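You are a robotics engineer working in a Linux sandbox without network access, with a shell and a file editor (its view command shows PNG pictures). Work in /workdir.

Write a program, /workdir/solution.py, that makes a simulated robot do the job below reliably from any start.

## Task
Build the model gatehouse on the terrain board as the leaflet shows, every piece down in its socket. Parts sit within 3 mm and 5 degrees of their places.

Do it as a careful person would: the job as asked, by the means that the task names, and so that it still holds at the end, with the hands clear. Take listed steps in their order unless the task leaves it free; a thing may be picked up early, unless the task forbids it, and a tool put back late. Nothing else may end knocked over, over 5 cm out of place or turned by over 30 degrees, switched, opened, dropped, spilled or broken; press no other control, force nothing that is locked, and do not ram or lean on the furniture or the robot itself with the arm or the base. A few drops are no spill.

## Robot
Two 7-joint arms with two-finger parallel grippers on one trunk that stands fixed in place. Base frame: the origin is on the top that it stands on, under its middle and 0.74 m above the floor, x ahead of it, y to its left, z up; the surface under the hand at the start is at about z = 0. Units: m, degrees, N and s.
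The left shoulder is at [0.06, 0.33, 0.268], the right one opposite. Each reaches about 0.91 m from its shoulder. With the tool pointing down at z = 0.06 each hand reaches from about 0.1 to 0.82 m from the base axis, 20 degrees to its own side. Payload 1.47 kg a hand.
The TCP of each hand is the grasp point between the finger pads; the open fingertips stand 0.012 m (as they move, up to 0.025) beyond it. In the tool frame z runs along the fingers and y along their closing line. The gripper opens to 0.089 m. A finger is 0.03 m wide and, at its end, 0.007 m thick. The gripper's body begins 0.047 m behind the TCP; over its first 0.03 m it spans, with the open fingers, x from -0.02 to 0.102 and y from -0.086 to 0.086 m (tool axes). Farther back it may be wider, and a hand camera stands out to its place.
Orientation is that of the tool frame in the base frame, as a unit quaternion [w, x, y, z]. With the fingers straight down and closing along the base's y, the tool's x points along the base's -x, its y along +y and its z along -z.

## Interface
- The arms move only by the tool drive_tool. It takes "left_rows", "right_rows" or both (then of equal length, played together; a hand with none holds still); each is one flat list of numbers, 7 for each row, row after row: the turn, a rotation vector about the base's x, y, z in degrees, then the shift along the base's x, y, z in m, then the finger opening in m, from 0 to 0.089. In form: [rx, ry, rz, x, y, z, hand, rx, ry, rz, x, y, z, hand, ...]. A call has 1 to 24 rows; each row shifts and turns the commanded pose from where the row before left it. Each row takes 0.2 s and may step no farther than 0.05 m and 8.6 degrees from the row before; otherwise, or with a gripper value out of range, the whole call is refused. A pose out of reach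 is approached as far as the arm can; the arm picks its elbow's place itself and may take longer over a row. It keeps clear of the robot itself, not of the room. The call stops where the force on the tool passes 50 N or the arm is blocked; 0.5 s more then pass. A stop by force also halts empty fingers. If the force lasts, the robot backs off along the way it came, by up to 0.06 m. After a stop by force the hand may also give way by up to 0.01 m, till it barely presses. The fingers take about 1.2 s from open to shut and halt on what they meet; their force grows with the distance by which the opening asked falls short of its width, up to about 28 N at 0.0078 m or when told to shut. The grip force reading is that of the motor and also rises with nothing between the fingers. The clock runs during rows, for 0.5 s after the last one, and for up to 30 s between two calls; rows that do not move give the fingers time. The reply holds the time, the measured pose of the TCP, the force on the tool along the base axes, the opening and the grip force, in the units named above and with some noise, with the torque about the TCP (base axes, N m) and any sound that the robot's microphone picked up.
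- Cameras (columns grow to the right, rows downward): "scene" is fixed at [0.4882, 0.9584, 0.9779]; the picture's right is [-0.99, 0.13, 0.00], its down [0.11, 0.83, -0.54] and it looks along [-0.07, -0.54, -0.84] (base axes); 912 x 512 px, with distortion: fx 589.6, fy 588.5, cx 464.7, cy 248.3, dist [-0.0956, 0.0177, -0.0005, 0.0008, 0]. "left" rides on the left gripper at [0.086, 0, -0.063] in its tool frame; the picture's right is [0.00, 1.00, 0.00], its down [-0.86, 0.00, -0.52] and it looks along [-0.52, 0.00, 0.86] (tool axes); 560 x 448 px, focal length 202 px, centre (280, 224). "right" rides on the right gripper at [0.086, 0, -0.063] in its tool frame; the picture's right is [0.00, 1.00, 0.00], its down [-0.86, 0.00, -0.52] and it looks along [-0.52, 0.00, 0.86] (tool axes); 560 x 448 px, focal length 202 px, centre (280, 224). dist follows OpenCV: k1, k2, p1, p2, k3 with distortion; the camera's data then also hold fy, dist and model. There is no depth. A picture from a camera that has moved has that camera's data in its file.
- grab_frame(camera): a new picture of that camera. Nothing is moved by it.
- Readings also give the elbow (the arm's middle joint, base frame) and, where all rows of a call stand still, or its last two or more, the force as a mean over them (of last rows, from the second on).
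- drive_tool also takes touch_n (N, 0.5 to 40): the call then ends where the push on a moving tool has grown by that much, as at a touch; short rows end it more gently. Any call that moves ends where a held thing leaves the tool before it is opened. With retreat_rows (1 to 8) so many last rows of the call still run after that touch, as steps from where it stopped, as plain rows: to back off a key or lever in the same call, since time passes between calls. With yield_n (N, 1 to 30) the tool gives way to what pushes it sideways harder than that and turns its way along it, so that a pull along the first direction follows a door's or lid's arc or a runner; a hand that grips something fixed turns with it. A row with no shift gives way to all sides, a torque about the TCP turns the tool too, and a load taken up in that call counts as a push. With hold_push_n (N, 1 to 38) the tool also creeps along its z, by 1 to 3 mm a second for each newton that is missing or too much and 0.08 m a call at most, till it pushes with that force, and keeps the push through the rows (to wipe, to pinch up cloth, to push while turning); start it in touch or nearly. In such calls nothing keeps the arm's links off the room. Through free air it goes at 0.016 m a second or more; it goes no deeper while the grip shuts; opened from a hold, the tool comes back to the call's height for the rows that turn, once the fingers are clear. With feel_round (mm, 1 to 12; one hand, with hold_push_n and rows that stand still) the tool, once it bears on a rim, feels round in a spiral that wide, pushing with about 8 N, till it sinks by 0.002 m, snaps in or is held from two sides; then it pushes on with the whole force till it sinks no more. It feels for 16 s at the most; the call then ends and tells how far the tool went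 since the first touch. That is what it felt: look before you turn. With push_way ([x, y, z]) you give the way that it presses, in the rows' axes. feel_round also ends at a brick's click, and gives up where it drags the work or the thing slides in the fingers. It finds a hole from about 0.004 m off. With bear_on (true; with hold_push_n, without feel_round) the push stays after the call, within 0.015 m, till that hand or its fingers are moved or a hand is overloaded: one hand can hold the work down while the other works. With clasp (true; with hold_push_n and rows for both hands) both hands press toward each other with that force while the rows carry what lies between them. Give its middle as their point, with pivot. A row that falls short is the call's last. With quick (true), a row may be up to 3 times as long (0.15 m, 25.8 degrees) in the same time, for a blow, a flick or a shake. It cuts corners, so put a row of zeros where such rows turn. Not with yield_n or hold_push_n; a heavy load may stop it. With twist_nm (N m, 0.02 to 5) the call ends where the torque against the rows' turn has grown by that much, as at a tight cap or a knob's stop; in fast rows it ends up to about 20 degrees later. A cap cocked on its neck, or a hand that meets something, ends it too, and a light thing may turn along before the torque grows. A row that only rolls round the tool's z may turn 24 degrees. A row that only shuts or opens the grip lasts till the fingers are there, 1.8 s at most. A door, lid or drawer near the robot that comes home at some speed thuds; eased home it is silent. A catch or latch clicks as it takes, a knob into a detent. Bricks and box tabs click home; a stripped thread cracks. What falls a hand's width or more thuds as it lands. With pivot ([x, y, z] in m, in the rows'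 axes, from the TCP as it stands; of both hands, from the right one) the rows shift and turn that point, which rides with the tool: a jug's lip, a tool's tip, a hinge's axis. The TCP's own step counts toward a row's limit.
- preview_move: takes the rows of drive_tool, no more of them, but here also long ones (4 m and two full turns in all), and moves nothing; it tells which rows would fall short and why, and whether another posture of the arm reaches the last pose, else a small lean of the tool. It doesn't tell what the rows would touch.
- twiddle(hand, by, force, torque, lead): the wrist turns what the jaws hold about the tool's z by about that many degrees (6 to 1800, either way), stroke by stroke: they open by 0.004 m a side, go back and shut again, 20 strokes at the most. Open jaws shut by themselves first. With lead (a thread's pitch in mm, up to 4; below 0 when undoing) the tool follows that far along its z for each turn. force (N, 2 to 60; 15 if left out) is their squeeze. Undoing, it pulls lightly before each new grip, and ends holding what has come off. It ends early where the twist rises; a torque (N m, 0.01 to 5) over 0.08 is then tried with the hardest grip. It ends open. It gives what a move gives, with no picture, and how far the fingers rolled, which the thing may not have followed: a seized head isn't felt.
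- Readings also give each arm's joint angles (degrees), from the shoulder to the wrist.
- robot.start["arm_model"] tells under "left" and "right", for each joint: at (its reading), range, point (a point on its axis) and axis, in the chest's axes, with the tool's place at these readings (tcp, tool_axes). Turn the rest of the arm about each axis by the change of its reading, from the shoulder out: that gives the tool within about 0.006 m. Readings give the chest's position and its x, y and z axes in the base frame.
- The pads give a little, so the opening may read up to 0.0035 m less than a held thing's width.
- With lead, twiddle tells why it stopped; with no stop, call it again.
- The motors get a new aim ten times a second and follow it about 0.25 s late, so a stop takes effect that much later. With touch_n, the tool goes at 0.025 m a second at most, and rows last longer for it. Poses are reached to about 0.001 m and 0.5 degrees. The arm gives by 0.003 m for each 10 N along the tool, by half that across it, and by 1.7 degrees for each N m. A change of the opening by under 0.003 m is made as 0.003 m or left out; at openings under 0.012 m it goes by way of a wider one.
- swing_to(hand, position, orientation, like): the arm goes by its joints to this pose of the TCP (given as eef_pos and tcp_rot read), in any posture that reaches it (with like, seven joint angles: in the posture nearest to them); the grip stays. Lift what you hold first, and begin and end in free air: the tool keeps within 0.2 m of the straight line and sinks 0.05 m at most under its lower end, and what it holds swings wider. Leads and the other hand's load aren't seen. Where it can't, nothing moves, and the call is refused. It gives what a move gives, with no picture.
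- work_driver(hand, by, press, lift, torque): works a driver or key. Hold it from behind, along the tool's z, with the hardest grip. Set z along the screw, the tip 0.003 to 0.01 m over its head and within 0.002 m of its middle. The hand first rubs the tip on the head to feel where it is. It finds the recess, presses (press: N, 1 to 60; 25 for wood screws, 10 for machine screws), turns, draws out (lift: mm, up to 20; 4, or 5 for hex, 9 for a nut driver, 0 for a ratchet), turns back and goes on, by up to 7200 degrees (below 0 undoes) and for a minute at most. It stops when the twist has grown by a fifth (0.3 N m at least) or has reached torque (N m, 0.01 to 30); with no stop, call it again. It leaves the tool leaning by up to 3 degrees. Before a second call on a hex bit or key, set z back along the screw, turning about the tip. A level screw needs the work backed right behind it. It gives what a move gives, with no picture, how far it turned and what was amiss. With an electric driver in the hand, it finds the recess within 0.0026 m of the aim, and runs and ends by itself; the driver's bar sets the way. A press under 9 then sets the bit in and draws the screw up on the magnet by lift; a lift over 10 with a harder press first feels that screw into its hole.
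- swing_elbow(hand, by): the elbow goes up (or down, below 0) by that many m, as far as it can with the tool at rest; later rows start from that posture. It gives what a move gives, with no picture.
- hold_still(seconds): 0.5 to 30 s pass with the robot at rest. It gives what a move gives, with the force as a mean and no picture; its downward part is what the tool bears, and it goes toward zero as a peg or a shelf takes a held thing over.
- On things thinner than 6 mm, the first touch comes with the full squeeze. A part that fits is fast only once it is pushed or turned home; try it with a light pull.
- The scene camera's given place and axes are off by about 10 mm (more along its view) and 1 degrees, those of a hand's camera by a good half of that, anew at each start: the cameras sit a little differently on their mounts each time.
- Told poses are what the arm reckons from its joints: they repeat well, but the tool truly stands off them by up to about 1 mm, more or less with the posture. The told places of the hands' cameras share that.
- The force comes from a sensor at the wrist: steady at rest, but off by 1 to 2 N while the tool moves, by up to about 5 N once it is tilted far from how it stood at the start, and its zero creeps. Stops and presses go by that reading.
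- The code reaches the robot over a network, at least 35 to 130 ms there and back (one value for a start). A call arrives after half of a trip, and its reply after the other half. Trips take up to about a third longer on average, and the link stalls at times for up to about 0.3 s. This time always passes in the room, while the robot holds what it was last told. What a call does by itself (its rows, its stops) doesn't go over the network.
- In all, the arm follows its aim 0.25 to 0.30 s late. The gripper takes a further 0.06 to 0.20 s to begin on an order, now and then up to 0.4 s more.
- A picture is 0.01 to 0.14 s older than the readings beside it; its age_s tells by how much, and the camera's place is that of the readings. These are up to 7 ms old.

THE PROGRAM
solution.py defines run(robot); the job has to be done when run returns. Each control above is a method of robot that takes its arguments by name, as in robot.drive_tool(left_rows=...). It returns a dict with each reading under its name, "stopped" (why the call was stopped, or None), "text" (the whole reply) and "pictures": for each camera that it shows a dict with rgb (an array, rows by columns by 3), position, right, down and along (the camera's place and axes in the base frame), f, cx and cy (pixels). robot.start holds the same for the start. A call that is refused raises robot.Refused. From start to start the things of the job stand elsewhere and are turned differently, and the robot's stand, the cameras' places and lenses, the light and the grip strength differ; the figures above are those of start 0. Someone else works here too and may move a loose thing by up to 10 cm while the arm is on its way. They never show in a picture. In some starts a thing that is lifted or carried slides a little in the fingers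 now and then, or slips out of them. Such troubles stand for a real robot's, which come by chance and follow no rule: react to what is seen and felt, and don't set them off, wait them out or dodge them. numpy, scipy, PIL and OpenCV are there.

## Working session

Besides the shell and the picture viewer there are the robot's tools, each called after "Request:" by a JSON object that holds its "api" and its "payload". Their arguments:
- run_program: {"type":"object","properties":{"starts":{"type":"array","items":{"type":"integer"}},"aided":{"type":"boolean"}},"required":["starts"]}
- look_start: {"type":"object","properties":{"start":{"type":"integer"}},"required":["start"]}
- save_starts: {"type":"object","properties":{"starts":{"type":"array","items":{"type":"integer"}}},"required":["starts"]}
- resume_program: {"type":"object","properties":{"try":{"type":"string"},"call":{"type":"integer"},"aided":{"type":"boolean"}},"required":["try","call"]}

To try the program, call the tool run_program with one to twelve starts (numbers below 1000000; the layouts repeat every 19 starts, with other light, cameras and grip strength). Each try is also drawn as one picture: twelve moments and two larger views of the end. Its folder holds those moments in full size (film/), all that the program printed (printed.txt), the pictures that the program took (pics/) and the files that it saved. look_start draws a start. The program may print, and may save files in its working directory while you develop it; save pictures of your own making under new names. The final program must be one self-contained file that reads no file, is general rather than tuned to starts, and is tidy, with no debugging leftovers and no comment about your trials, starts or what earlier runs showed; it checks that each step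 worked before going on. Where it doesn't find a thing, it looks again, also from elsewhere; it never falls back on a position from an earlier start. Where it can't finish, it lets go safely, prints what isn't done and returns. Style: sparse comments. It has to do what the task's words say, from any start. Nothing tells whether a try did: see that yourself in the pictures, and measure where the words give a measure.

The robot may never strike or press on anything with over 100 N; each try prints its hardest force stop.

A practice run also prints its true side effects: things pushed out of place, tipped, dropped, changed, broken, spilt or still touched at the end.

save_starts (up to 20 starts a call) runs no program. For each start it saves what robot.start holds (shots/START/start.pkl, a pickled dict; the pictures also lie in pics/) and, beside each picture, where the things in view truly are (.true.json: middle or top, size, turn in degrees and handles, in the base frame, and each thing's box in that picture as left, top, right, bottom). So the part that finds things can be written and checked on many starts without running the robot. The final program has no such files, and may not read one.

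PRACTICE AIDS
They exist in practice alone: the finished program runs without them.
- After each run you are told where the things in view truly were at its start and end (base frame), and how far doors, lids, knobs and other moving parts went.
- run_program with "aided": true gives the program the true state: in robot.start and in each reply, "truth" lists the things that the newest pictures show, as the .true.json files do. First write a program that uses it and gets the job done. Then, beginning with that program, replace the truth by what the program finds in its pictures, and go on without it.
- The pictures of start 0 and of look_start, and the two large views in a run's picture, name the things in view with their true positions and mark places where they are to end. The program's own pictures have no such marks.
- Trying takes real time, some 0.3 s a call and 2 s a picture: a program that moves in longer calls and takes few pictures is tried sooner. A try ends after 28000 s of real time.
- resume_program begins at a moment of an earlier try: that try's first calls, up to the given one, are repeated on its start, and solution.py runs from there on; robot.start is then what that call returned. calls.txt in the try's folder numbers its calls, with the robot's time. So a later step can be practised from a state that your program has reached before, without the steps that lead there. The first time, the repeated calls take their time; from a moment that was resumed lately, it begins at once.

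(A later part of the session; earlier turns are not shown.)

Request:
{"api": "resume_program", "payload": {"try": "019_start5", "call": 494, "aided": true}}

```text
start 5: the program ran to its end; ended at 805 s after 64 calls; force stops 0; side effects: none; picture: runs/021_start5/film.png
truly, at the start (base frame, m): grey tower storey middle [0.487, 0.704, 0.029], turned -27.0 degrees; grey tower storey middle [0.108, 0.164, 0.029], turned -98.0 degrees; beige tower storey middle [0.034, 0.475, 0.024], turned 50.0 degrees; beige tower storey middle [0.177, -0.067, 0.024], turned -8.0 degrees; beige tower storey middle [0.365, 0.101, 0.024], turned -93.0 degrees; battlement middle [0.345, 0.516, 0.015], turned -112.0 degrees; yellow banner middle [0.385, 0.622, 0.039], turned -91.0 degrees; red roof middle [0.435, 0.202, 0.029], turned -106.0 degrees; gate arch middle [0.322, 0.754, 0.035], turned 108.0 degrees; portcullis middle [0.187, 0.62, 0.044], turned -115.0 degrees; curtain wall middle [0.47, 0.54, 0.027], turned 41.0 degrees; curtain wall middle [0.332, 0.026, 0.027], turned 77.0 degrees; wooden bridge middle [0.44, 0.065, 0.009], turned 12.0 degrees; treasure chest middle [0.244, -0.153, 0.014], turned 167.0 degrees; slotted block middle [0.187, 0.62, 0.012], turned -115.0 degrees; masking tape middle [0.68, -0.15, 0.013], turned -75.0 degrees
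truly, at the end (base frame, m): grey tower storey middle [0.255, 0.232, 0.044], turned 180.0 degrees; beige tower storey middle [0.255, 0.232, 0.129], turned 0.0 degrees; beige tower storey middle [0.255, 0.231, 0.089], turned -90.0 degrees; battlement middle [0.256, 0.368, 0.12], turned -90.0 degrees; yellow banner middle [0.256, 0.368, 0.153], turned -90.0 degrees; red roof middle [0.255, 0.232, 0.174], turned 180.0 degrees; gate arch middle [0.255, 0.299, 0.05], turned 90.0 degrees; curtain wall middle [0.323, 0.368, 0.041], turned 90.0 degrees; curtain wall middle [0.323, 0.232, 0.041], turned 90.0 degrees; wooden bridge middle [0.411, 0.144, 0.009], turned 12.0 degrees; treasure chest middle [0.33, 0.3, 0.028], turned -90.0 degrees; terrain board middle [0.265, 0.3, 0.011], turned -90.0 degrees
[0.20305261 0.29919841 0.01769669]
left hand would fall short: row 1 (row 1: joint 2, 4 at its end (1 is at the shoulder); short by 0.027 m and 11.0 degrees; another posture of the arm reaches the last pose)
```

```bash
cd /workdir && ls && wc -l src/* && cat src/a_head.py src/b_arm.py src/c_kit.py
```

```text
__pycache__
all.py
ba.py
base.py
build.py
cal8.pkl
caps.txt
cu.py
cu2.py
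cu3.py
dev.py
dims.py
dims2.py
e1.py
e2.py
edit.py
ex.py
exp_b5.py
exp_head.py
exp_ins.py
fix8.pkl
hull.py
kin.py
l5.pkl
leaf.py
leaf2.py
lib.py
mem.py
n.sh
o1.txt
o2.txt
old
ortho0.py
ov.py
pics
refit.py
runs
shots
solution.py
src
src_bak_0011
src_bak_2234
start0
t1.py
t10.py
t11.py
t12.py
t13.py
t14.py
t15.py
t16.py
t17.py
t18.py
t19.py
t2.py
t20.py
t21.py
t22.py
t23.py
t24.py
t25.py
t26.py
t27.py
t28.py
t29.py
t3.py
t30.py
t31.py
t32.py
t33.py
t34.py
t35.py
t36.py
t4.py
t5.py
t6.py
t7.py
t8.py
t9.py
tail_arm.py
tail_dbg.py
tail_grip.py
tail_log.py
tail_self.py
tail_survey.py
tr.py
v
vis0.py
votes.pkl
  169 src/a_head.py
  120 src/b_arm.py
  158 src/c_kit.py
  263 src/d_vision.py
  167 src/e_motion.py
  501 src/f_survey.py
  151 src/g_plan.py
  306 src/h_build.py
 1835 total
"""Builds the model gatehouse: looks the table over, then picks, places and checks piece by piece."""
import itertools
from collections import Counter, namedtuple
from contextlib import suppress
from functools import cached_property, lru_cache

import cv2
import numpy as np
from scipy import ndimage
from scipy.optimize import least_squares
from scipy.sparse.csgraph import dijkstra
from scipy.spatial import ConvexHull
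from scipy.spatial.transform import Rotation

HANDS = ('left', 'right')
OTHER = {'left': 'right', 'right': 'left'}
MM = 0.001
DEG = np.pi / 180
UP = np.array([0.0, 0.0, 1.0])
TOOL_DOWN = np.diag([-1.0, 1.0, -1.0])
WIDE_OPEN = 0.089


class Trouble(Exception):
    """A step did not go as planned."""


# ---------------------------------------------------------------- geometry

def rot(axis, angle):
    angle = np.asarray(angle, float)
    i, j = (axis + 1) % 3, (axis + 2) % 3
    R = np.zeros(angle.shape + (3, 3))
    R[..., axis, axis] = 1
    R[..., i, i] = R[..., j, j] = np.cos(angle)
    R[..., j, i] = np.sin(angle)
    R[..., i, j] = -R[..., j, i]
    return R


def pose(p=(0, 0, 0), R=np.eye(3)):
    p, R = np.asarray(p, float), np.asarray(R, float)
    T = np.zeros(np.broadcast_shapes(p.shape[:-1], R.shape[:-2]) + (4, 4))
    T[..., :3, :3], T[..., :3, 3], T[..., 3, 3] = R, p, 1
    return T


def inverse(T):
    return np.linalg.inv(T)


def apply(T, points):
    return points @ T[:3, :3].T + T[:3, 3]


def raised(T, by):
    return pose((0, 0, by)) @ T


def backed(T, by):
    return T @ pose((0, 0, -by))


def twist(step):
    return pose(step[3:], Rotation.from_rotvec(step[:3]).as_matrix())


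def turn_between(A, B):
    return Rotation.from_matrix(B[..., :3, :3] @ np.swapaxes(A[..., :3, :3], -1, -2)).as_rotvec()


def apart(A, B):
    return length(A[:3, 3] - B[:3, 3]), length(turn_between(A, B))


def between(A, B, share):
    return pose(A[:3, 3] + share * (B - A)[:3, 3], Rotation.from_rotvec(share * turn_between(A, B)).as_matrix() @ A[:3, :3])


def level(T):
    """The pose with its tilt taken out."""
    return pose(T[:3, 3], rot(2, np.arctan2(T[1, 0] - T[0, 1], T[0, 0] + T[1, 1])))


def wrap(angle):
    return (angle + np.pi) % (2 * np.pi) - np.pi


def length(v):
    return np.sqrt(np.einsum('...i,...i', v, v))


def unit(v):
    return v / np.maximum(length(v), 1e-12)[..., None]


def grid(xs, ys, z=0.0):
    return np.stack(np.broadcast_arrays(*np.meshgrid(xs, ys, indexing='ij'), z), -1)


def outside(offset, half):
    """Signed distance from a box, given the offset from its middle."""
    out = np.abs(offset) - half
    return length(np.maximum(out, 0)) + np.minimum(out.max(-1), 0)


class Solid:
    """Boxes with rounded edges; a box of no size is a ball. The first axis of frames lists alternatives."""

    def __init__(self, frames, halves, pads=0.0):
        self.frames = frames if frames.ndim == 4 else frames[None]
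        count = self.frames.shape[1]
        self.halves, self.pads = np.broadcast_to(halves, (count, 3)), np.broadcast_to(pads, count)

    @classmethod
    def boxes(cls, lo, hi, pad=0.0):
        lo, hi = np.atleast_2d(lo, hi)
        return cls(pose((lo + hi) / 2), np.abs(hi - lo) / 2, pad)

    @classmethod
    def rounded(cls, rows):
        """From rows of two opposite corners and the radius of the edges, in mm."""
        lo, hi, pad = np.hsplit(np.array(rows) * MM, [3, 6])
        return cls.boxes(lo + pad, hi - pad, pad[:, 0])

    @classmethod
    def rod(cls, a, b, radius):
        return cls(pose(np.linspace(a, b, int(length(np.subtract(a, b)) / radius) + 2)), 0.0, radius)

    @classmethod
    def join(cls, solids):
        count, = np.broadcast_shapes(*(len(s.frames) for s in solids))
        return cls(np.concatenate([np.broadcast_to(s.frames, (count,) + s.frames.shape[1:]) for s in solids], 1),
                   np.vstack([s.halves for s in solids]), np.hstack([s.pads for s in solids]))

    def __add__(self, other):
        return Solid.join([self, other])

    def at(self, T):
        return Solid(T[..., None, :, :] @ self.frames, self.halves, self.pads)

    def grown(self, by):
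        return Solid(self.frames, self.halves, self.pads + by)

    def gap(self, other, enough=0.03):
        """Least distance to the other solid for each alternative, never overrated and capped at enough."""
        count, = np.broadcast_shapes(len(self.frames), len(other.frames))
        if len(self.frames) > 300:
            return np.hstack([Solid(frames, self.halves, self.pads).gap(other, enough)
                              for frames in np.array_split(self.frames, count // 200 + 1)])
        here, there = self.frames[..., :3, 3], other.frames[..., :3, 3]
        square = (here ** 2).sum(-1)[:, :, None] + (there ** 2).sum(-1)[:, None] - 2 * here @ there.swapaxes(1, 2)
        span = (length(self.halves) + self.pads)[:, None] + length(other.halves) + other.pads + enough
        n, i, j = np.nonzero(square < span ** 2)
        A, B = self.frames[n % len(self.frames), i], other.frames[n % len(other.frames), j]
        a, b, pads, way = self.halves[i], other.halves[j], self.pads[i] + other.pads[j], B[:, :3, 3] - A[:, :3, 3]
        in_a, in_b = (np.einsum('nk,nkl->nl', way, F[:, :3, :3]) for F in (A, B))
        gap = np.maximum(outside(in_a, a) - length(b), outside(in_b, b) - length(a))
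        k = np.flatnonzero((gap - pads < enough) & a.any(1) & b.any(1))
        R = A[k, :3, :3].swapaxes(1, 2) @ B[k, :3, :3]
        own, theirs = np.broadcast_to(np.eye(3), R.shape), R.swapaxes(1, 2)
        axes = unit(np.hstack([own, theirs, np.cross(own[:, :, None], theirs[:, None]).reshape(-1, 9, 3) + 1e-9]))
        split = np.abs(axes @ in_a[k, :, None]) - np.abs(axes) @ a[k, :, None] - np.abs(axes @ R) @ b[k, :, None]
        gap[k] = np.maximum(gap[k], split.max(1)[:, 0])
        least = np.full(count, enough)
        np.minimum.at(least, n, gap - pads)
        return least


# ---------------------------------------------------------------- the robot's body

SHOULDER = {'left': np.array([0.06, 0.33, 0.268]), 'right': np.array([0.06, -0.33, 0.268])}
JOINT_SIGN = {'left': np.array([-1, 1, -1, 1, -1, 1, -1]), 'right': np.ones(7)}
LIMITS = np.radians([[-172, -113, -172, 35, -172, -92, -172], [172, 115, 172, 176, 172, 175, 172]])
UPPER = np.array([0.0525, 0, 0.293])
FORE = np.array([-0.0775, 0, 0.3425])
WRIST = np.array([-0.076, 0, 0.247])
CAMERA = np.array([0.086, 0, -0.063])

# Rods of the left arm, link by link: two ends and a radius in mm. The right arm mirrors them.
RODS = [[((0, 0, 0), (0, -50, 0), 53)],
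        [((0, -80, 0), (0, -80, 110), 46), ((0, -40, 110), (0, 0, 110), 50), ((0, 0, 150), (0, 0, 190), 47)],
        [((10, 0, 220), (52, 0, 293), 48)],
        [((0, 35, 0), (0, 70, 0), 46), ((-25, 70, 25), (-77, 70, 70), 43), ((-77, 35, 70), (-77, 0, 70), 45),
         ((-77, 0, 110), (-77, 0, 160), 43)],
        [((0, 0, -160), (0, 70, -90), 30), ((0, 70, -60), (0, 60, 0), 33)],
        [((0, 35, 0), (0, 0, 0), 42), ((-38, 0, 0), (-76, 0, 0), 43), ((-76, 0, 40), (-76, 0, 70), 41)]]
LINKS = {hand: [Solid.join([Solid.rod(np.multiply(a, flip) * MM, np.multiply(b, flip) * MM, r * MM) for a, b, r in link])
                for link in RODS] for hand, flip in zip(HANDS, ((1, 1, 1), (1, -1, 1)))}
STANDS = {hand: (Solid.rod((0, 0, -0.24), (0, 0, -0.04), 0.051)
                 + Solid.rounded([(-100, -25, -268, 0, 25, -200, 0)])
                 + Solid.rod((0, 0, -0.275), (0, 0, -0.27), 0.064)).at(pose(SHOULDER[hand])) for hand in HANDS}
MAST = (Solid.rod((0, 0, 0), (0, 0, 0.01), 0.055) + Solid.rod((0, 0, 0.05), (-0.18, 0, 0.9), 0.03)
        + Solid.rounded([(-115, -25, 60, 65, 25, 110, 0), (-250, -100, 820, -30, 100, 1000, 0)]))
PALM = Solid.rounded([(-22, -52, -80, 28, 52, -46, 5), (-29, -51, -120, 33, 51, -62, 15), (-35, -50, -165, 37, 50, -68, 24),
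                      (-39, -46, -200, 39, 46, -88, 37), (-12, -54, -174, 12, 54, -148, 4), (-56, -16, -118, -30, 16, -82, 0)])
CAMERA_BODY = Solid.rounded([(70, -15, -100, 112, 15, -56, 3), (30, -9, -130, 90, 9, -88, 3)])
FINGER = Solid.rounded([(-15, 0, -9, 15, 7, 0, 0), (-15, 0, -45, 15, 14, -9, 0), (-13, 0, -78, 13, 28, -40, 0),
                        (-9, 20, -95, 9, 50, -52, 0)])


def tip_reach(opening):
    return np.sqrt(0.05 ** 2 - (opening / 2 - 0.0105) ** 2) - 0.0248


def fingers(opening):
    one = FINGER.at(pose(np.stack([0 * opening, opening / 2, tip_reach(opening)], -1)))
    return one + one.at(pose(R=rot(2, np.pi)))


def gripper(opening):
    return Solid.join([PALM, CAMERA_BODY, fingers(opening)])


def link_frames(hand, q):
    offsets = (SHOULDER[hand], (0, 0, 0), (0, 0, 0), UPPER, FORE, (0, 0, 0), WRIST)
    frames, T = [], np.eye(4)
    for i, offset in enumerate(offsets):
        T = T @ pose(offset, rot(1 if i % 2 else 2, q[..., i] + (np.pi if i == 6 else 0)))
        frames.append(T)
    return frames


def link_solids(hand, frames):
    return [link.at(T) for link, T in zip(LINKS[hand], frames)]


def postures(hand, T):
    """Joint solutions for a tool pose, swept over the last joint."""
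    R, reach = T[:3, :3], T[:3, 3] - SHOULDER[hand]
    side = R.T @ np.cross(UP, reach)
    q7 = np.tile(wrap(np.arctan2(side[0], side[1]) + np.arange(0, 360, 5) * DEG), 2)
    branch = np.repeat([1, -1], len(q7) // 2)
    R6 = R @ rot(2, -q7 - np.pi)
    wrist = reach - R6 @ WRIST
    a, b = length(UPPER), length(FORE)
    bend = ((wrist ** 2).sum(1) - a * a - b * b) / (2 * a * b)
    q4 = np.arccos(np.clip(bend, -1, 1)) + np.arctan2(UPPER[0], UPPER[2]) - np.arctan2(FORE[0], FORE[2])
    local, wrist, y6 = unit(FORE + rot(1, -q4) @ UPPER), unit(wrist), R6[..., 1]
    along = (wrist * y6).sum(1)
    u = unit(y6 - along[:, None] * wrist)
    lean = -local[:, 2] * along / (local[:, 0] * np.sqrt(np.maximum(1 - along ** 2, 0)) + 1e-12)
    across = branch * np.sqrt(np.maximum(1 - lean ** 2, 0))
    z4 = local[:, 2:] * wrist + local[:, :1] * (lean[:, None] * u + across[:, None] * np.cross(wrist, u))
    x4 = unit(wrist - local[:, 2:] * z4) * np.sign(local[:, :1])
    R4 = np.stack([x4, np.cross(z4, x4), z4], -1)
    R3, Rw = R4 @ rot(1, -q4), R4.swapaxes(1, 2) @ R6
    q = np.stack([np.arctan2(R3[:, 1, 2], R3[:, 0, 2]), np.arccos(np.clip(R3[:, 2, 2], -1, 1)),
                  np.arctan2(R3[:, 2, 1], -R3[:, 2, 0]), q4, np.arctan2(-Rw[:, 0, 1], Rw[:, 1, 1]),
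                  np.arctan2(-Rw[:, 2, 0], Rw[:, 2, 2]), q7], 1)[(np.abs(bend) < 1) & (np.abs(lean) <= 1)]
    q = np.vstack([q, wrap(q * [1, -1, 1, 1, 1, 1, 1] + [np.pi, 0, np.pi, 0, 0, 0, 0])])
    return q[within_limits(q)]


def within_limits(q):
    return ((q > LIMITS[0]) & (q < LIMITS[1])).all(-1)


def follow(hand, q, T):
    """Where the postures q end up when the tool is led to T, and which of them get there."""
    for _ in range(7):
        frames = link_frames(hand, q)
        tool = frames[-1]
        miss = np.hstack([T[..., :3, 3] - tool[:, :3, 3], turn_between(tool, T)])
        arrived = length(miss) < 0.5 * MM
        if arrived.all():
            break
        axes = np.stack([F[:, :3, 1 if i % 2 else 2] for i, F in enumerate(frames)], 1)
        levers = np.stack([tool[:, :3, 3] - F[:, :3, 3] for F in frames], 1)
        J = np.concatenate([np.cross(axes, levers), axes], 2)
        step = (J @ np.linalg.solve(J.swapaxes(1, 2) @ J + 1e-5 * np.eye(6), miss[..., None]))[..., 0]
        q = q + step / np.maximum(np.abs(step).max(1, keepdims=True) / 0.3, 1)
    return q, arrived & within_limits(q)


def strain(q):
    """Zero for an arm with its elbow up and all joints well within their range."""
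    room = np.minimum(q - LIMITS[0], LIMITS[1] - q) / (18 * DEG)
    return (0.6 * q[..., 2] ** 2 + 0.6 * q[..., 4] ** 2 + (np.maximum(1 - room, 0) ** 2).sum(-1)
            + 0.5 * np.maximum(1 - np.abs(q[..., 5]) / (20 * DEG), 0))


def arm_gap(hand, frames, tool, world):
    """Clearance of the links from the world, and of the forearm and the tool from the arm's own root."""
    links = link_solids(hand, frames)
    root = Solid.join([STANDS[hand]] + links[:2])
    return np.minimum(Solid.join(links).gap(world), Solid.join(links[4:] + [tool]).gap(root, 0.036) - 0.006)


# ---------------------------------------------------------------- the kit (sizes in mm)

def box(sx, sy, z0, z1, colour, x=0, y=0):
    return [(x - sx / 2, y - sy / 2, z0, x + sx / 2, y + sy / 2, z1, colour)]


def foot(sx, sy, top, colour, x=0, chamfer=1.2):
    return box(sx - 2 * chamfer, sy - 2 * chamfer, 0, chamfer, colour, x) + box(sx, sy, chamfer, top, colour, x)


def pierced(boxes, holes):
    """The boxes with upright holes (width, depth, x, y) cut through them."""
    for sx, sy, x, y in holes:
        rest = []
        for x0, y0, z0, x1, y1, z1, colour in boxes:
            a, b = np.clip([x - sx / 2, x + sx / 2], x0, x1)
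            c, d = np.clip([y - sy / 2, y + sy / 2], y0, y1)
            around = [(x0, y0, a, y1), (b, y0, x1, y1), (a, y0, b, c), (a, d, b, y1)]
            rest += [(p, q, z0, r, s, z1, colour) for p, q, r, s in (around if a < b and c < d else [(x0, y0, x1, y1)])
                     if p < r and q < s]
        boxes = rest
    return boxes


class Shape:
    """A thing made of boxes that stands on z = 0 and looks the same in so many turns about z."""

    def __init__(self, name, solid, paint=(), turns=2):
        self.name = name
        self.turns = pose(R=rot(2, np.arange(turns) * 2 * np.pi / turns))
        boxes = list(solid) + list(paint)
        self.lo, self.hi = (np.array([b[k:k + 3] for b in boxes], float) * MM for k in (0, 3))
        self.colours = np.array([list(COLOURS).index(b[6]) for b in boxes])
        self.body_colours = np.unique(self.colours[:len(solid)])
        lo, hi = self.lo[:len(solid)], self.hi[:len(solid)]
        self.solid, self.bounds = Solid.boxes(lo, hi), Solid.boxes(lo.min(0), hi.max(0))
        self.size, self.middle = hi.max(0) - lo.min(0), (lo.min(0) + hi.max(0)) / 2
        self.radius = length(self.size) / 2
        self.corners = np.array([c for ends in zip(lo, hi) for c in itertools.product(*zip(*ends))])
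        share = (hi - lo).prod(1) / (hi - lo).prod(1).sum()
        self.balance = share @ (lo + hi) / 2
        random = np.random.default_rng(0)
        k = random.choice(len(lo), 200 if self.radius > 0.1 else 60, p=share)
        self.inner = lo[k] + (hi - lo)[k] * random.uniform(0.07, 0.93, (len(k), 3))

    @cached_property
    def edges(self):
        """Points along the outer edges, shuffled, and the edges' directions there."""
        points, axes, eye = [], [], np.eye(3)
        for (lo, hi), axis in itertools.product(zip(self.lo, self.hi), range(3)):
            count = round((hi - lo)[axis] / max(2 * MM, self.radius / 50))
            spans = list(zip(lo, hi))
            spans[axis] = lo[axis] + (np.arange(count) + 0.5) / max(count, 1) * (hi - lo)[axis]
            points += itertools.product(*spans)
            axes += [axis] * (4 * count)
        points, axes = np.array(points), np.array(axes)
        beside = [points + (a * eye[axes - 1] + b * eye[axes - 2]) * 0.04 * MM for a in (-1, 1) for b in (-1, 1)]
        filled = sum(((p[:, None] >= self.lo) & (p[:, None] <= self.hi)).all(2).any(1) for p in beside)
        sharp = np.random.default_rng(0).permutation(np.flatnonzero(filled == 1))
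        return points[sharp], eye[axes[sharp]]

    @cached_property
    def rests(self):
        """The ways it can lie on a flat top, upright first, each with its middle over the origin."""
        hull, downs = ConvexHull(self.corners), [-UP]
        for *down, offset in hull.equations[np.argsort(-hull.equations[:, :3] @ self.balance - hull.equations[:, 3])]:
            below = self.balance - np.multiply(down, np.dot(down, self.balance) + offset)
            ring = np.cross(down, np.vstack([np.eye(3), -np.eye(3)])) * 1.5 * MM
            steady = ((below + ring) @ hull.equations[:, :3].T + hull.equations[:, 3]).max() < 1e-6
            if steady and (self.turns[:, :3, :3] @ down @ np.transpose(downs)).max() < np.cos(12 * DEG):
                downs.append(np.array(down))
        tips = [pose(R=Rotation.align_vectors([-UP], [down])[0].as_matrix()) for down in downs]
        return [pose((*-apply(T, self.middle)[:2], -apply(T, self.corners)[:, 2].min())) @ T for T in tips]

    def cast(self, origin, rays):
        """How far along each ray it is first hit, and on which box."""
        scale = (1 / np.where(np.abs(rays) < 1e-9, 1e-9, rays)).T.astype(np.float32)
        a, b = (scale[:, :, None] * (ends - origin).T[:, None].astype(np.float32) for ends in (self.lo, self.hi))
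        enter, leave = np.minimum(a, b).max(0), np.maximum(a, b).min(0)
        enter[(enter > leave) | (enter < 0)] = np.inf
        return enter.min(1), enter.argmin(1)


class Thing:
    def __init__(self, shape, T):
        self.shape, self.T = shape, T

    @property
    def middle(self):
        return apply(self.T, self.shape.middle)

    @property
    def bounds(self):
        return self.shape.bounds.at(self.T)

    def off(self, T):
        """Distance and angle from a pose, whichever way round it stands."""
        return min((apart(self.T, T @ turn) for turn in self.shape.turns), key=lambda off: off[1])


def storey(colour, top, windows):
    solid = (foot(40, 40, 7, colour) + box(52, 52, 7, top - 7, colour)
             + pierced(box(52, 52, top - 7, top, colour), [(41.2, 41.2, 0, 0)]))
    paint = [b for at, wide, z0, z1 in windows
             for b in box(wide, 52.3, z0, z1, 'black', x=at) + box(52.3, wide, z0, z1, 'black', y=at)]
    return Shape(f'{colour} storey', solid, paint, turns=4)


# Brightness, redness and yellowness (logarithms, against the table top), each with its spread.
COLOURS = {'wood': ((-0.05, 0, 0), (0.3, 0.05, 0.09)), 'beige': ((-0.28, 0.015, 0.02), (0.37, 0.045, 0.08)),
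           'grey': ((-0.52, -0.14, -0.3), (0.4, 0.04, 0.07)), 'red': ((-0.85, 0.62, -0.14), (0.4, 0.13, 0.11)),
           'brown': ((-0.9, 0.17, 0.02), (0.36, 0.055, 0.14)), 'tan': ((-0.68, 0.14, 0.06), (0.36, 0.05, 0.11)),
           'yellow': ((-0.45, 0.08, 0.58), (0.4, 0.08, 0.22)), 'blue': ((-0.45, -0.44, -0.53), (0.4, 0.16, 0.16)),
           'black': ((-1.28, -0.06, -0.18), (0.4, 0.08, 0.14)), 'green': ((-0.48, -0.35, 0.18), (0.4, 0.1, 0.2)),
           'sand': ((-0.22, -0.01, -0.06), (0.32, 0.05, 0.09)), 'white': ((0.05, -0.16, -0.29), (0.35, 0.06, 0.09))}

GREY = storey('grey', 57, [(0, 3, 18, 41)])
BEIGE = storey('beige', 47, [(-10, 6.5, 17.5, 33), (10, 6.5, 17.5, 33)])
BATTLEMENT = Shape('battlement', foot(40, 40, 7, 'grey') + box(57, 57, 7, 9, 'grey')
                   + pierced(box(57, 57, 9, 20, 'grey'), [(15.2, 15.2, 0, 0)])
                   + pierced(box(57, 57, 20, 29, 'grey'), [(47, 47, 0, 0), (10.5, 57, -11.25, 0), (10.5, 57, 11.25, 0),
                                                           (57, 10.5, 0, -11.25), (57, 10.5, 0, 11.25)]), turns=4)
ROOF = Shape('roof', foot(40, 40, 7, 'red') + box(57, 57, 7, 18, 'red')
             + [b for i in range(8) for b in box(51.5 - 6.3 * i, 51.5 - 6.3 * i, 18 + 5 * i, 23 + 5 * i, 'red')], turns=4)
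WALL = Shape('curtain wall', foot(16, 74, 46, 'grey')
             + [b for y in (-31.5, -10.5, 10.5, 31.5) for b in box(16, 11, 46, 54, 'grey', y=y)])
ARCH = Shape('gate arch', pierced(box(78, 22, 47, 69, 'beige'), [(41.2, 5.2, 0, 0)])
             + [b for s in (-1, 1) for b in box(22.8, 22, 7, 47, 'beige', x=27.6 * s) + foot(14, 16, 7, 'beige', x=30 * s)])
PORTCULLIS = Shape('portcullis', box(40, 4, 67, 80, 'black')
                   + [b for i in range(5) for b in box(2.7, 4, 0, 67, 'black', x=9.25 * (i - 2))]
                   + [b for i in range(6) for b in box(39.7, 4, 4.9 + 11.1 * i, 7.3 + 11.1 * i, 'black')])
BANNER = Shape('banner', foot(14, 14, 14, 'brown') + box(3.5, 3.5, 14, 78, 'brown') + box(26, 5, 38, 70, 'yellow')
               + box(29.5, 5, 70, 73, 'brown'), box(7.5, 5.3, 38, 70, 'blue'))
CHEST = Shape('chest', foot(34, 22, 22, 'brown', chamfer=2) + box(32.4, 20, 22, 27.3, 'brown'),
              [b for x in (-11, 0, 11) for b in box(2.5, 22.3, 9, 22, 'yellow', x=x) + box(2.5, 20.3, 22, 27.6, 'yellow', x=x)])
BRIDGE = Shape('bridge', foot(40, 64, 5.7, 'brown') + [b for x in (-18, 18) for b in box(4, 64, 5.7, 17, 'brown', x=x)])
BLOCK = Shape('slotted block', box(60, 40, 0, 4, 'tan') + pierced(box(60, 40, 4, 24, 'tan'), [(42, 5, 0, 0)]))
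IN_BLOCK = pose((0, 0, 4 * MM))
LEAFLET = Shape('leaflet', box(420, 1, 0, 292, 'white'), turns=1)
LEAFLET_LEAN = pose((0, -0.0965, 0), rot(0, -25 * DEG))
LEAFLET_STAND = Solid.rounded([(-210, 0, 0, 210, 100, 265, 0)]).at(inverse(LEAFLET_LEAN))

BOARD_TOP = 22
SOCKETS = [(35.2, 23.2, 0, 65), (41.2, 65.2, 0, -62)] + [
    socket for s in (-1, 1) for socket in ((17.2, 75.2, 68 * s, 58), (41.2, 41.2, 68 * s, -10), (15.2, 17.2, 30 * s, -10))]
BOARD = Shape('board', box(254, 214, 0, 14, 'black') + pierced(box(250, 210, 14, BOARD_TOP, 'green'), SOCKETS),
              box(41.2, 65.2, 14, 18, 'blue', y=-62)
              + pierced(box(250, 34, 22, 22.1, 'blue', y=-63) + box(100, 96.5, 22, 22.1, 'sand', y=48.25)
                        + box(36, 105, 22, 22.1, 'sand', y=-52.5), SOCKETS), turns=1)

# The leaflet's steps: each piece, its place on the board (seen from the moat) and how deep it goes in.
Step = namedtuple('Step', 'shape place depth')
STEPS = [Step(shape, pose(np.array(place) * MM), depth * MM) for shape, place, depth in [
    (CHEST, (0, 65, 14), 8), (WALL, (-68, 58, 14), 8), (WALL, (68, 58, 14), 8),
    (ARCH, (0, -10, 15), 7), (PORTCULLIS, (0, -10, 22), 62),
    (GREY, (-68, -10, 15), 7), (GREY, (68, -10, 15), 7), (BEIGE, (-68, -10, 65), 7), (BEIGE, (68, -10, 65), 7),
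    (BATTLEMENT, (-68, -10, 105), 7), (BEIGE, (68, -10, 105), 7),
    (BANNER, (-68, -10, 114), 11), (ROOF, (68, -10, 145), 7), (BRIDGE, (0, -62, 18), 4)]]
```

```bash
cd /workdir && cat src/e_motion.py src/g_plan.py
```

```text
# ---------------------------------------------------------------- moving

MARGIN = 0.016
LEVERS = np.array([0.6, 0.6, 0.4, 0.55, 0.3, 0.3, 0.13])
FOLDED = np.radians([[-20, 0, 115, 0, 85], [10, 0, 95, 0, 75]])


class Refusal(Trouble):
    """The robot would not make a move."""


class Dropped(Trouble):
    def __init__(self, piece):
        super().__init__(f'the {piece.shape.name} slipped out of the fingers')
        self.piece = piece


class Arms:
    """Moves the two arms, one at a time, and knows what they hold."""

    def __init__(self, robot):
        self.robot, self.state = robot, robot.start
        self.cameras = {hand: Camera() for hand in HANDS}
        self.asked = dict.fromkeys(HANDS, WIDE_OPEN)
        self.held = dict.fromkeys(HANDS)
        self.grasped = 0.0
        self.aimed = {hand: self.tool(hand) for hand in HANDS}
        self.trails = {hand: [self.joints(hand)] for hand in HANDS}
        self.random = np.random.default_rng(0)

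    def tool(self, hand):
        return pose(self.state[hand + '_eef_pos'], Rotation.from_quat(np.roll(self.state[hand + '_tcp_rot'], -1)).as_matrix())

    def joints(self, hand):
        return np.radians(self.state[hand + '_joint angles']) * JOINT_SIGN[hand]

    def opening(self, hand):
        return np.array(self.state[hand + '_grip_width'])

    def force(self, hand):
        return np.array(self.state[hand + '_contact_force'])

    def loaded_gripper(self, hand):
        solid = gripper(self.opening(hand))
        return solid + self.held[hand].bounds if self.held[hand] else solid

    def body(self, hand, q=None):
        frames = link_frames(hand, self.joints(hand) if q is None else q)
        return Solid.join([STANDS[hand], *link_solids(hand, frames), self.loaded_gripper(hand).at(frames[-1])])

    def view(self, hand, picture=None):
        picture = picture or self.robot.grab_frame(camera=hand)['pictures'][hand]
        camera, own = self.cameras[hand], PALM + fingers(self.opening(hand))
        robot = Solid.join([MAST, self.body(OTHER[hand]), STANDS[hand], *link_solids(hand, link_frames(hand, self.joints(hand))[:2])])
        return View(picture, camera, self.tool(hand), own.grown(camera.slack), robot)

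    def call(self, control, **arguments):
        try:
            self.state = getattr(self.robot, control)(**arguments)
        except self.robot.Refused as refusal:
            raise Refusal(f'the robot refused a move ({refusal})') from None
        stopped = self.state['stopped'] or ''
        for hand, held in self.held.items():
            if held and ('left the tool' in stopped or self.opening(hand) < 0.4 * self.grasped):
                self.held[hand] = None
                raise Dropped(Thing(held.shape, self.tool(hand) @ held.T))
        return stopped

    def pause(self):
        self.call('hold_still', seconds=0.5)

    def grip(self, hand, opening):
        self.asked[hand] = float(opening)
        self.call('drive_tool', **{hand + '_rows': [0.0] * 6 + [self.asked[hand]]})

    def feel_round(self, hand):
        self.call('drive_tool', **{hand + '_rows': [0.0] * 7}, hold_push_n=6, feel_round=3, push_way=[0, 0, -1])
        self.aimed[hand] = self.tool(hand)

    def drive(self, hand, *goals, step=0.02, **options):
        """Leads the tool straight from goal to goal and tells what stopped it, if anything."""
        start = self.aimed[hand]
        if np.greater(apart(start, self.tool(hand)), (2 * MM, 1.5 * DEG)).any():
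            start = self.tool(hand)
        rows = []
        for here, goal in zip((start, *goals), goals):
            turn, shift = np.degrees(turn_between(here, goal)), goal[:3, 3] - here[:3, 3]
            count = int(max(length(shift) / step, length(turn) / 5)) + 1
            rows += [[*map(float, turn / count), *map(float, shift / count), self.asked[hand]]] * count
        for k in range(0, len(rows), 24):
            if stopped := self.call('drive_tool', **{hand + '_rows': sum(rows[k:k + 24], [])}, **options):
                break
        self.aimed[hand] = self.tool(hand) if stopped else between(goals[-1], self.tool(hand), 0.3)
        return stopped

    def gaps(self, hand, q, world):
        frames = link_frames(hand, q)
        tool = self.loaded_gripper(hand).at(frames[-1])
        return np.minimum(arm_gap(hand, frames, tool, world) - 0.004, tool.gap(world))

    def route(self, hand, goal, world):
        """Postures between which the joints can go straight, from here to the goal."""
        ends = np.array([self.joints(hand), goal])
        tools, end_gaps = link_frames(hand, ends)[-1], self.gaps(hand, ends, world)

        def clear(a, b):
            q = np.linspace(a, b, int(np.abs(b - a) @ LEVERS / 0.02) + 2)
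            eased = end_gaps - MM + 0.05 * np.abs(q[:, None] - ends) @ LEVERS
            return all((self.gaps(hand, q[k::4], world) >= np.minimum(eased[k::4].min(1), MARGIN)).all()
                       for k in (2, 0, 1, 3) if k < len(q))

        if clear(*ends):
            return ends[1:]
        nodes, outward = [], unit((tools[:, :3, 3] - SHOULDER[hand]) * [1, 1, 0])
        for way in (UP, UP + outward / 2):
            q = ends
            for height in (0.03, 0.06, 0.1, 0.16, 0.24):
                q, _ = follow(hand, q, pose(height * way) @ tools)
                nodes += list(q)
        nodes += [np.r_[a, folded, b] for a in ends[:, 0] for b in ends[:, 6] for folded in FOLDED]
        nodes += self.trails[hand][-12:]
        pairs, share = self.random.choice(nodes, (2, 90)), self.random.random((90, 1))
        nodes = np.vstack([nodes, pairs[0] * share + pairs[1] * (1 - share) + self.random.normal(0, 0.3, (90, 7))])
        nodes = np.vstack([ends, nodes[within_limits(nodes) & (self.gaps(hand, nodes, world) > MARGIN)]])
        cost = length((nodes[:, None] - nodes) * LEVERS) + 0.05
        checked = set()
        for _ in range(600):
            before, path = dijkstra(cost, indices=1, return_predecessors=True)[1], [0]
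            if before[0] < 0:
                break
            while path[-1] != 1:
                path.append(before[path[-1]])
            for i, j in zip(path, path[1:]):
                if (i, j) not in checked and not clear(nodes[i], nodes[j]):
                    cost[i, j] = cost[j, i] = 0
                    break
                checked.add((i, j))
            else:
                return nodes[path[1:]]
        raise Trouble('there is no clear way')

    def swing(self, hand, start, goal):
        tools = link_frames(hand, np.linspace(start, goal, 9))[-1]
        way = tools[:, :3, 3]
        bowed = length(way - np.linspace(way[0], way[-1], 9)).max() > 0.08 or way[:, 2].min() < way[[0, -1], 2].min() - 0.02
        stride, stopped = np.abs(goal - start).max(), None
        if not bowed and stride < 120 * DEG:
            with suppress(Refusal):
                stopped = self.call('swing_to', hand=hand, position=way[-1].tolist(),
                                    orientation=np.roll(Rotation.from_matrix(tools[-1, :3, :3]).as_quat(), 1).tolist(),
                                    like=(np.degrees(goal) * JOINT_SIGN[hand]).tolist())
        if stopped is None and stride > 15 * DEG:
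            self.swing(hand, start, (start + goal) / 2)
            return self.swing(hand, (start + goal) / 2, goal)
        if stopped is None:
            stopped = self.drive(hand, *tools[2::2])
        self.aimed[hand] = between(tools[-1], self.tool(hand), 0.3)
        off = max(length(a[:3, 3] - b[:3, 3]) for a, b in zip(link_frames(hand, goal), link_frames(hand, self.joints(hand))))
        if stopped or off > 0.04:
            raise Trouble(f'the arm did not get where it should ({stopped})')

    def go(self, hand, goal, world):
        for q in self.route(hand, goal, world):
            self.swing(hand, self.joints(hand), q)
            self.trails[hand].append(q)




# ---------------------------------------------------------------- choosing how to take a piece

PAD = grid(np.arange(-16.5, 17, 3) * MM, np.arange(-46.5, 2, 3) * MM)[..., :2]
LEEWAY, RELEASE, TOUCHING = 0.018, 0.008, 0.0015


Grasps = namedtuple('Grasps', 'tools widths depths costs kinds')
Reach = namedtuple('Reach', 'cost empty laden')
Move = namedtuple('Move', 'cost hand source take target leave')


@lru_cache(None)
def grasps(shape):
    """All ways to pinch a shape, once for each of its turns. A depth tells how far the hand has to back out."""
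    lo, hi = (shape.solid.frames[0, :, :3, 3] + sign * shape.solid.halves for sign in (-1, 1))
    cells = grid(*[np.arange(-150, 151) * MM] * 2)[:, :, None, :2] + 0.1 * MM
    firm = (np.abs(PAD[..., 0]) < 0.014) & (PAD[..., 1] < -MM) & (PAD[..., 1] > -0.03)
    found = []
    for axis in range(4 // len(shape.turns)):
        plane = [1 - axis, 2]
        widths = (((cells > lo[:, plane]) & (cells < hi[:, plane])).all(-1) * 2 * hi[:, axis]).max(-1)
        step = min(0.004, shape.size[1 - axis] / 3)
        span = round((shape.size[1 - axis] / 2 + 0.012) / step)
        tips = grid(np.arange(-span, span + 1) * step, np.arange(-0.0185, shape.size[2] + 0.02, 0.004))[..., :2].reshape(-1, 2)
        for pitch in np.arange(0, 360, 15) * DEG:
            R = rot(2, (1 - axis) * np.pi / 2) @ rot(1, pitch) @ TOOL_DOWN
            points = tips[:, None, None] + PAD @ R[plane][:, [0, 2]].T
            met = widths[tuple(np.moveaxis(np.round(points / MM).astype(int) + 150, -1, 0))]
            width = met.max((1, 2))
            touch = firm & (met > width[:, None, None] - 0.5 * MM)
            k = np.flatnonzero((width > 0) & (touch.sum((1, 2)) >= 3))
            width, touch, points, count = width[k], touch[k], points[k], touch[k].sum((1, 2))
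            centre = (points * touch[..., None]).sum((1, 2)) / count[:, None]
            spread = (length(points - centre[:, None, None]) * touch).sum((1, 2)) / count
            lever = length((centre - shape.balance[plane]) * [1, 0.3])
            tip = tips[k] @ np.eye(3)[plane]
            tools = pose(tip - np.outer(tip_reach(width), R[:, 2]), R)
            depth = tip @ R[:, 2] - (shape.corners @ R[:, 2]).min()
            overlap = (touch * -PAD[..., 1]).max((1, 2))
            cost = ((0.004 + 0.3 * lever) / spread + 6 / count + 0.003 / overlap + 3 * depth
                    + 8 * np.maximum(width - 0.06, 0) + 2 * (width < 0.008))
            good = (gripper(width + RELEASE).at(tools).gap(shape.solid, 0.004) > 0.003) & (cost < (5 if step == 0.004 else 10))
            found.append([a[good] for a in (tools, width, depth + 0.008, cost, np.full(len(k), len(found)))])
    tools, widths, depths, costs, kinds = (np.concatenate(a) for a in zip(*found))
    return Grasps(np.vstack(shape.turns[:, None] @ tools), *(np.tile(a, len(shape.turns)) for a in (widths, depths, costs)),
                  np.hstack([kinds + turn * len(found) for turn in range(len(shape.turns))]))


def rise(solid, world):
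    """How far a solid has to go up to be well clear."""
    heights = np.arange(0.01, 0.25, 0.01)
    return heights[np.argmax(np.r_[solid.at(pose(np.outer(heights, UP))).gap(world)[:-1], 1] > MARGIN + 0.002)]


class Station:
    """A place at which a piece is taken or left, and the grasps that have room there."""

    def __init__(self, table, piece, but, play):
        self.table, self.piece, self.grasps = table, piece, grasps(piece.shape)
        self.room, self.aloft = table.room(but, -TOUCHING), table.room(but)
        self.tools = piece.T @ self.grasps.tools
        self.openings = np.minimum(self.grasps.widths + play, WIDE_OPEN)
        self.slant = 2.5 * (1 + self.tools[:, 2, 2])
        k = np.flatnonzero(self.slant < 2.6)
        k = k[fingers(self.grasps.widths[k]).at(self.tools[k]).gap(self.room, 0.003) > 0.002]
        gap = gripper(self.openings[k]).at(self.tools[k]).gap(self.room, 0.008)
        self.costs = np.full(len(self.tools), np.inf)
        self.costs[k] = np.where(gap > 0.002, self.slant[k] + 1.5 * (1 - gap / 0.008) ** 2, np.inf)
        k = np.flatnonzero(np.isfinite(self.costs))
        eyes = (self.tools[k] @ np.r_[CAMERA, 1])[:, :3]
        for point in apply(piece.T, piece.shape.inner[:8]) + 0.012 * UP:
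            self.costs[k] += 0.25 * table.hides(point, eyes, but)
        for tool in table.bad_tools:
            self.costs += 2 * ((length((self.tools - tool)[:, :3, 3]) < 0.03) & (length(turn_between(self.tools, tool)) < 20 * DEG))
        self.reach = lru_cache(None)(self.reach)

    def reach(self, hand, k):
        """The best way for an arm to get there with this grasp: its postures aloft, empty and laden."""
        tool, q = self.tools[k], postures(hand, self.tools[k])
        if not len(q):
            return None
        empty, laden = gripper(self.openings[k]), gripper(self.grasps.widths[k]).at(tool) + self.piece.bounds
        away, lift = backed(tool, self.grasps.depths[k]), rise(laden, self.aloft)
        ways = ([tool, backed(tool, self.grasps.depths[k] / 2), away,
                 raised(away, rise(empty.at(away), self.aloft + self.piece.bounds))],
                [raised(tool, share * lift) for share in (0.33, 0.67, 1)])
        if empty.at(np.vstack(ways)).gap(self.room).min() < 0.002:
            return None
        q, other = q[np.argsort(strain(q))[:24:2]], self.table.other_arm(hand)
        cost, ends = np.zeros(len(q)), [q] * 2
        for n, way in enumerate(ways):
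            for T in way:
                ends[n], arrived = follow(hand, ends[n], T)
                frames = link_frames(hand, ends[n])
                solid = empty.at(frames[-1])
                gap = np.minimum(arm_gap(hand, frames, solid, self.room + other), solid.gap(other))
                tight = 2 * (1 - gap / 0.03) ** 2 + 2000 * np.maximum(0.009 - gap, 0)
                cost = np.maximum(cost, np.where(arrived & (gap > 0.003), strain(ends[n]) + tight, np.inf))
                if cost.min() == np.inf:
                    return None
        return Reach(cost.min(), *(end[cost.argmin()] for end in ends))


def best_move(source, target, variants=1):
    """The best way to carry a piece from one station to another, if there is any."""
    ways, options, best = source.grasps, [], None
    count = len(ways.tools)
    for shift in range(0, count, count // len(source.piece.shape.turns)):
        cost = ways.costs + source.costs + np.roll(target.costs, -shift)
        order = np.argsort(cost)[:np.isfinite(cost).sum()]
        for kind in np.unique(ways.kinds[order]):
            options += [(cost[k], k, (k + shift) % count) for k in order[ways.kinds[order] == kind][:variants]]
    for (cost, take, leave), hand in itertools.product(sorted(options), HANDS):
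        if best and cost + 0.3 > best.cost:
            break
        if len(postures(hand, source.tools[take])) and (end := target.reach(hand, leave)) and (start := source.reach(hand, take)):
            cost += 0.5 * (start.cost + end.cost) + 0.3 * length((start.laden - end.laden) * LEVERS)
            cost += 0.3 * (hand != source.table.active)
            if not best or cost < best.cost:
                best = Move(cost, hand, source, take, target, leave)
    return best


def free_stations(table, piece):
    """Places on the table at which a piece can be left for a while, the roomiest and handiest first."""
    shape, cells = piece.shape, table.open_top(0.06) & (length(TABLE - table.board.middle) < 0.47)
    room = np.zeros(cells.shape)
    room[cells] = Solid(pose(TABLE[cells] + 0.02 * UP)[:, None], 0.0).gap(table.room([piece], -1), 0.11)
    awkward = np.abs(np.array([length(TABLE - SHOULDER[hand]) for hand in HANDS]) - 0.53)
    worth = 1 + room - 0.2 * awkward.min(0) - 0.1 * awkward.max(0) - 0.05 * length(TABLE - piece.middle)
    spots = peaks(worth * (room > shape.radius + 0.01), 15, 0, 6)
    for rest, spot in itertools.product(shape.rests, spots):
        for T in spun(rest, TABLE[spot], 2 * np.pi / (len(shape.turns) if abs(rest[2, 2]) > 0.99 else 1), 45 * DEG):
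            yield Station(table, Thing(shape, T), [piece], RELEASE)


def detour(source, goal):
    """A move to a place on the table from which the piece gets to its goal, or at least to some new place."""
    whole, half = [], []
    for station in free_stations(source.table, source.piece):
        if move := best_move(source, station):
            if onward := best_move(station, goal, 4) if goal else move:
                whole.append(move._replace(cost=move.cost + onward.cost))
            half.append(move._replace(cost=move.cost + 100 + 5 * source.table.arms.random.random()))
            if len(whole) > 3:
                break
    if goal and not any(goal.reach(hand, k) for k in np.flatnonzero(np.isfinite(goal.costs)) for hand in HANDS):
        raise Trouble(f'no hand gets to the socket of the {goal.piece.shape.name}')
    return min(whole + half, key=lambda move: move.cost, default=None)
```

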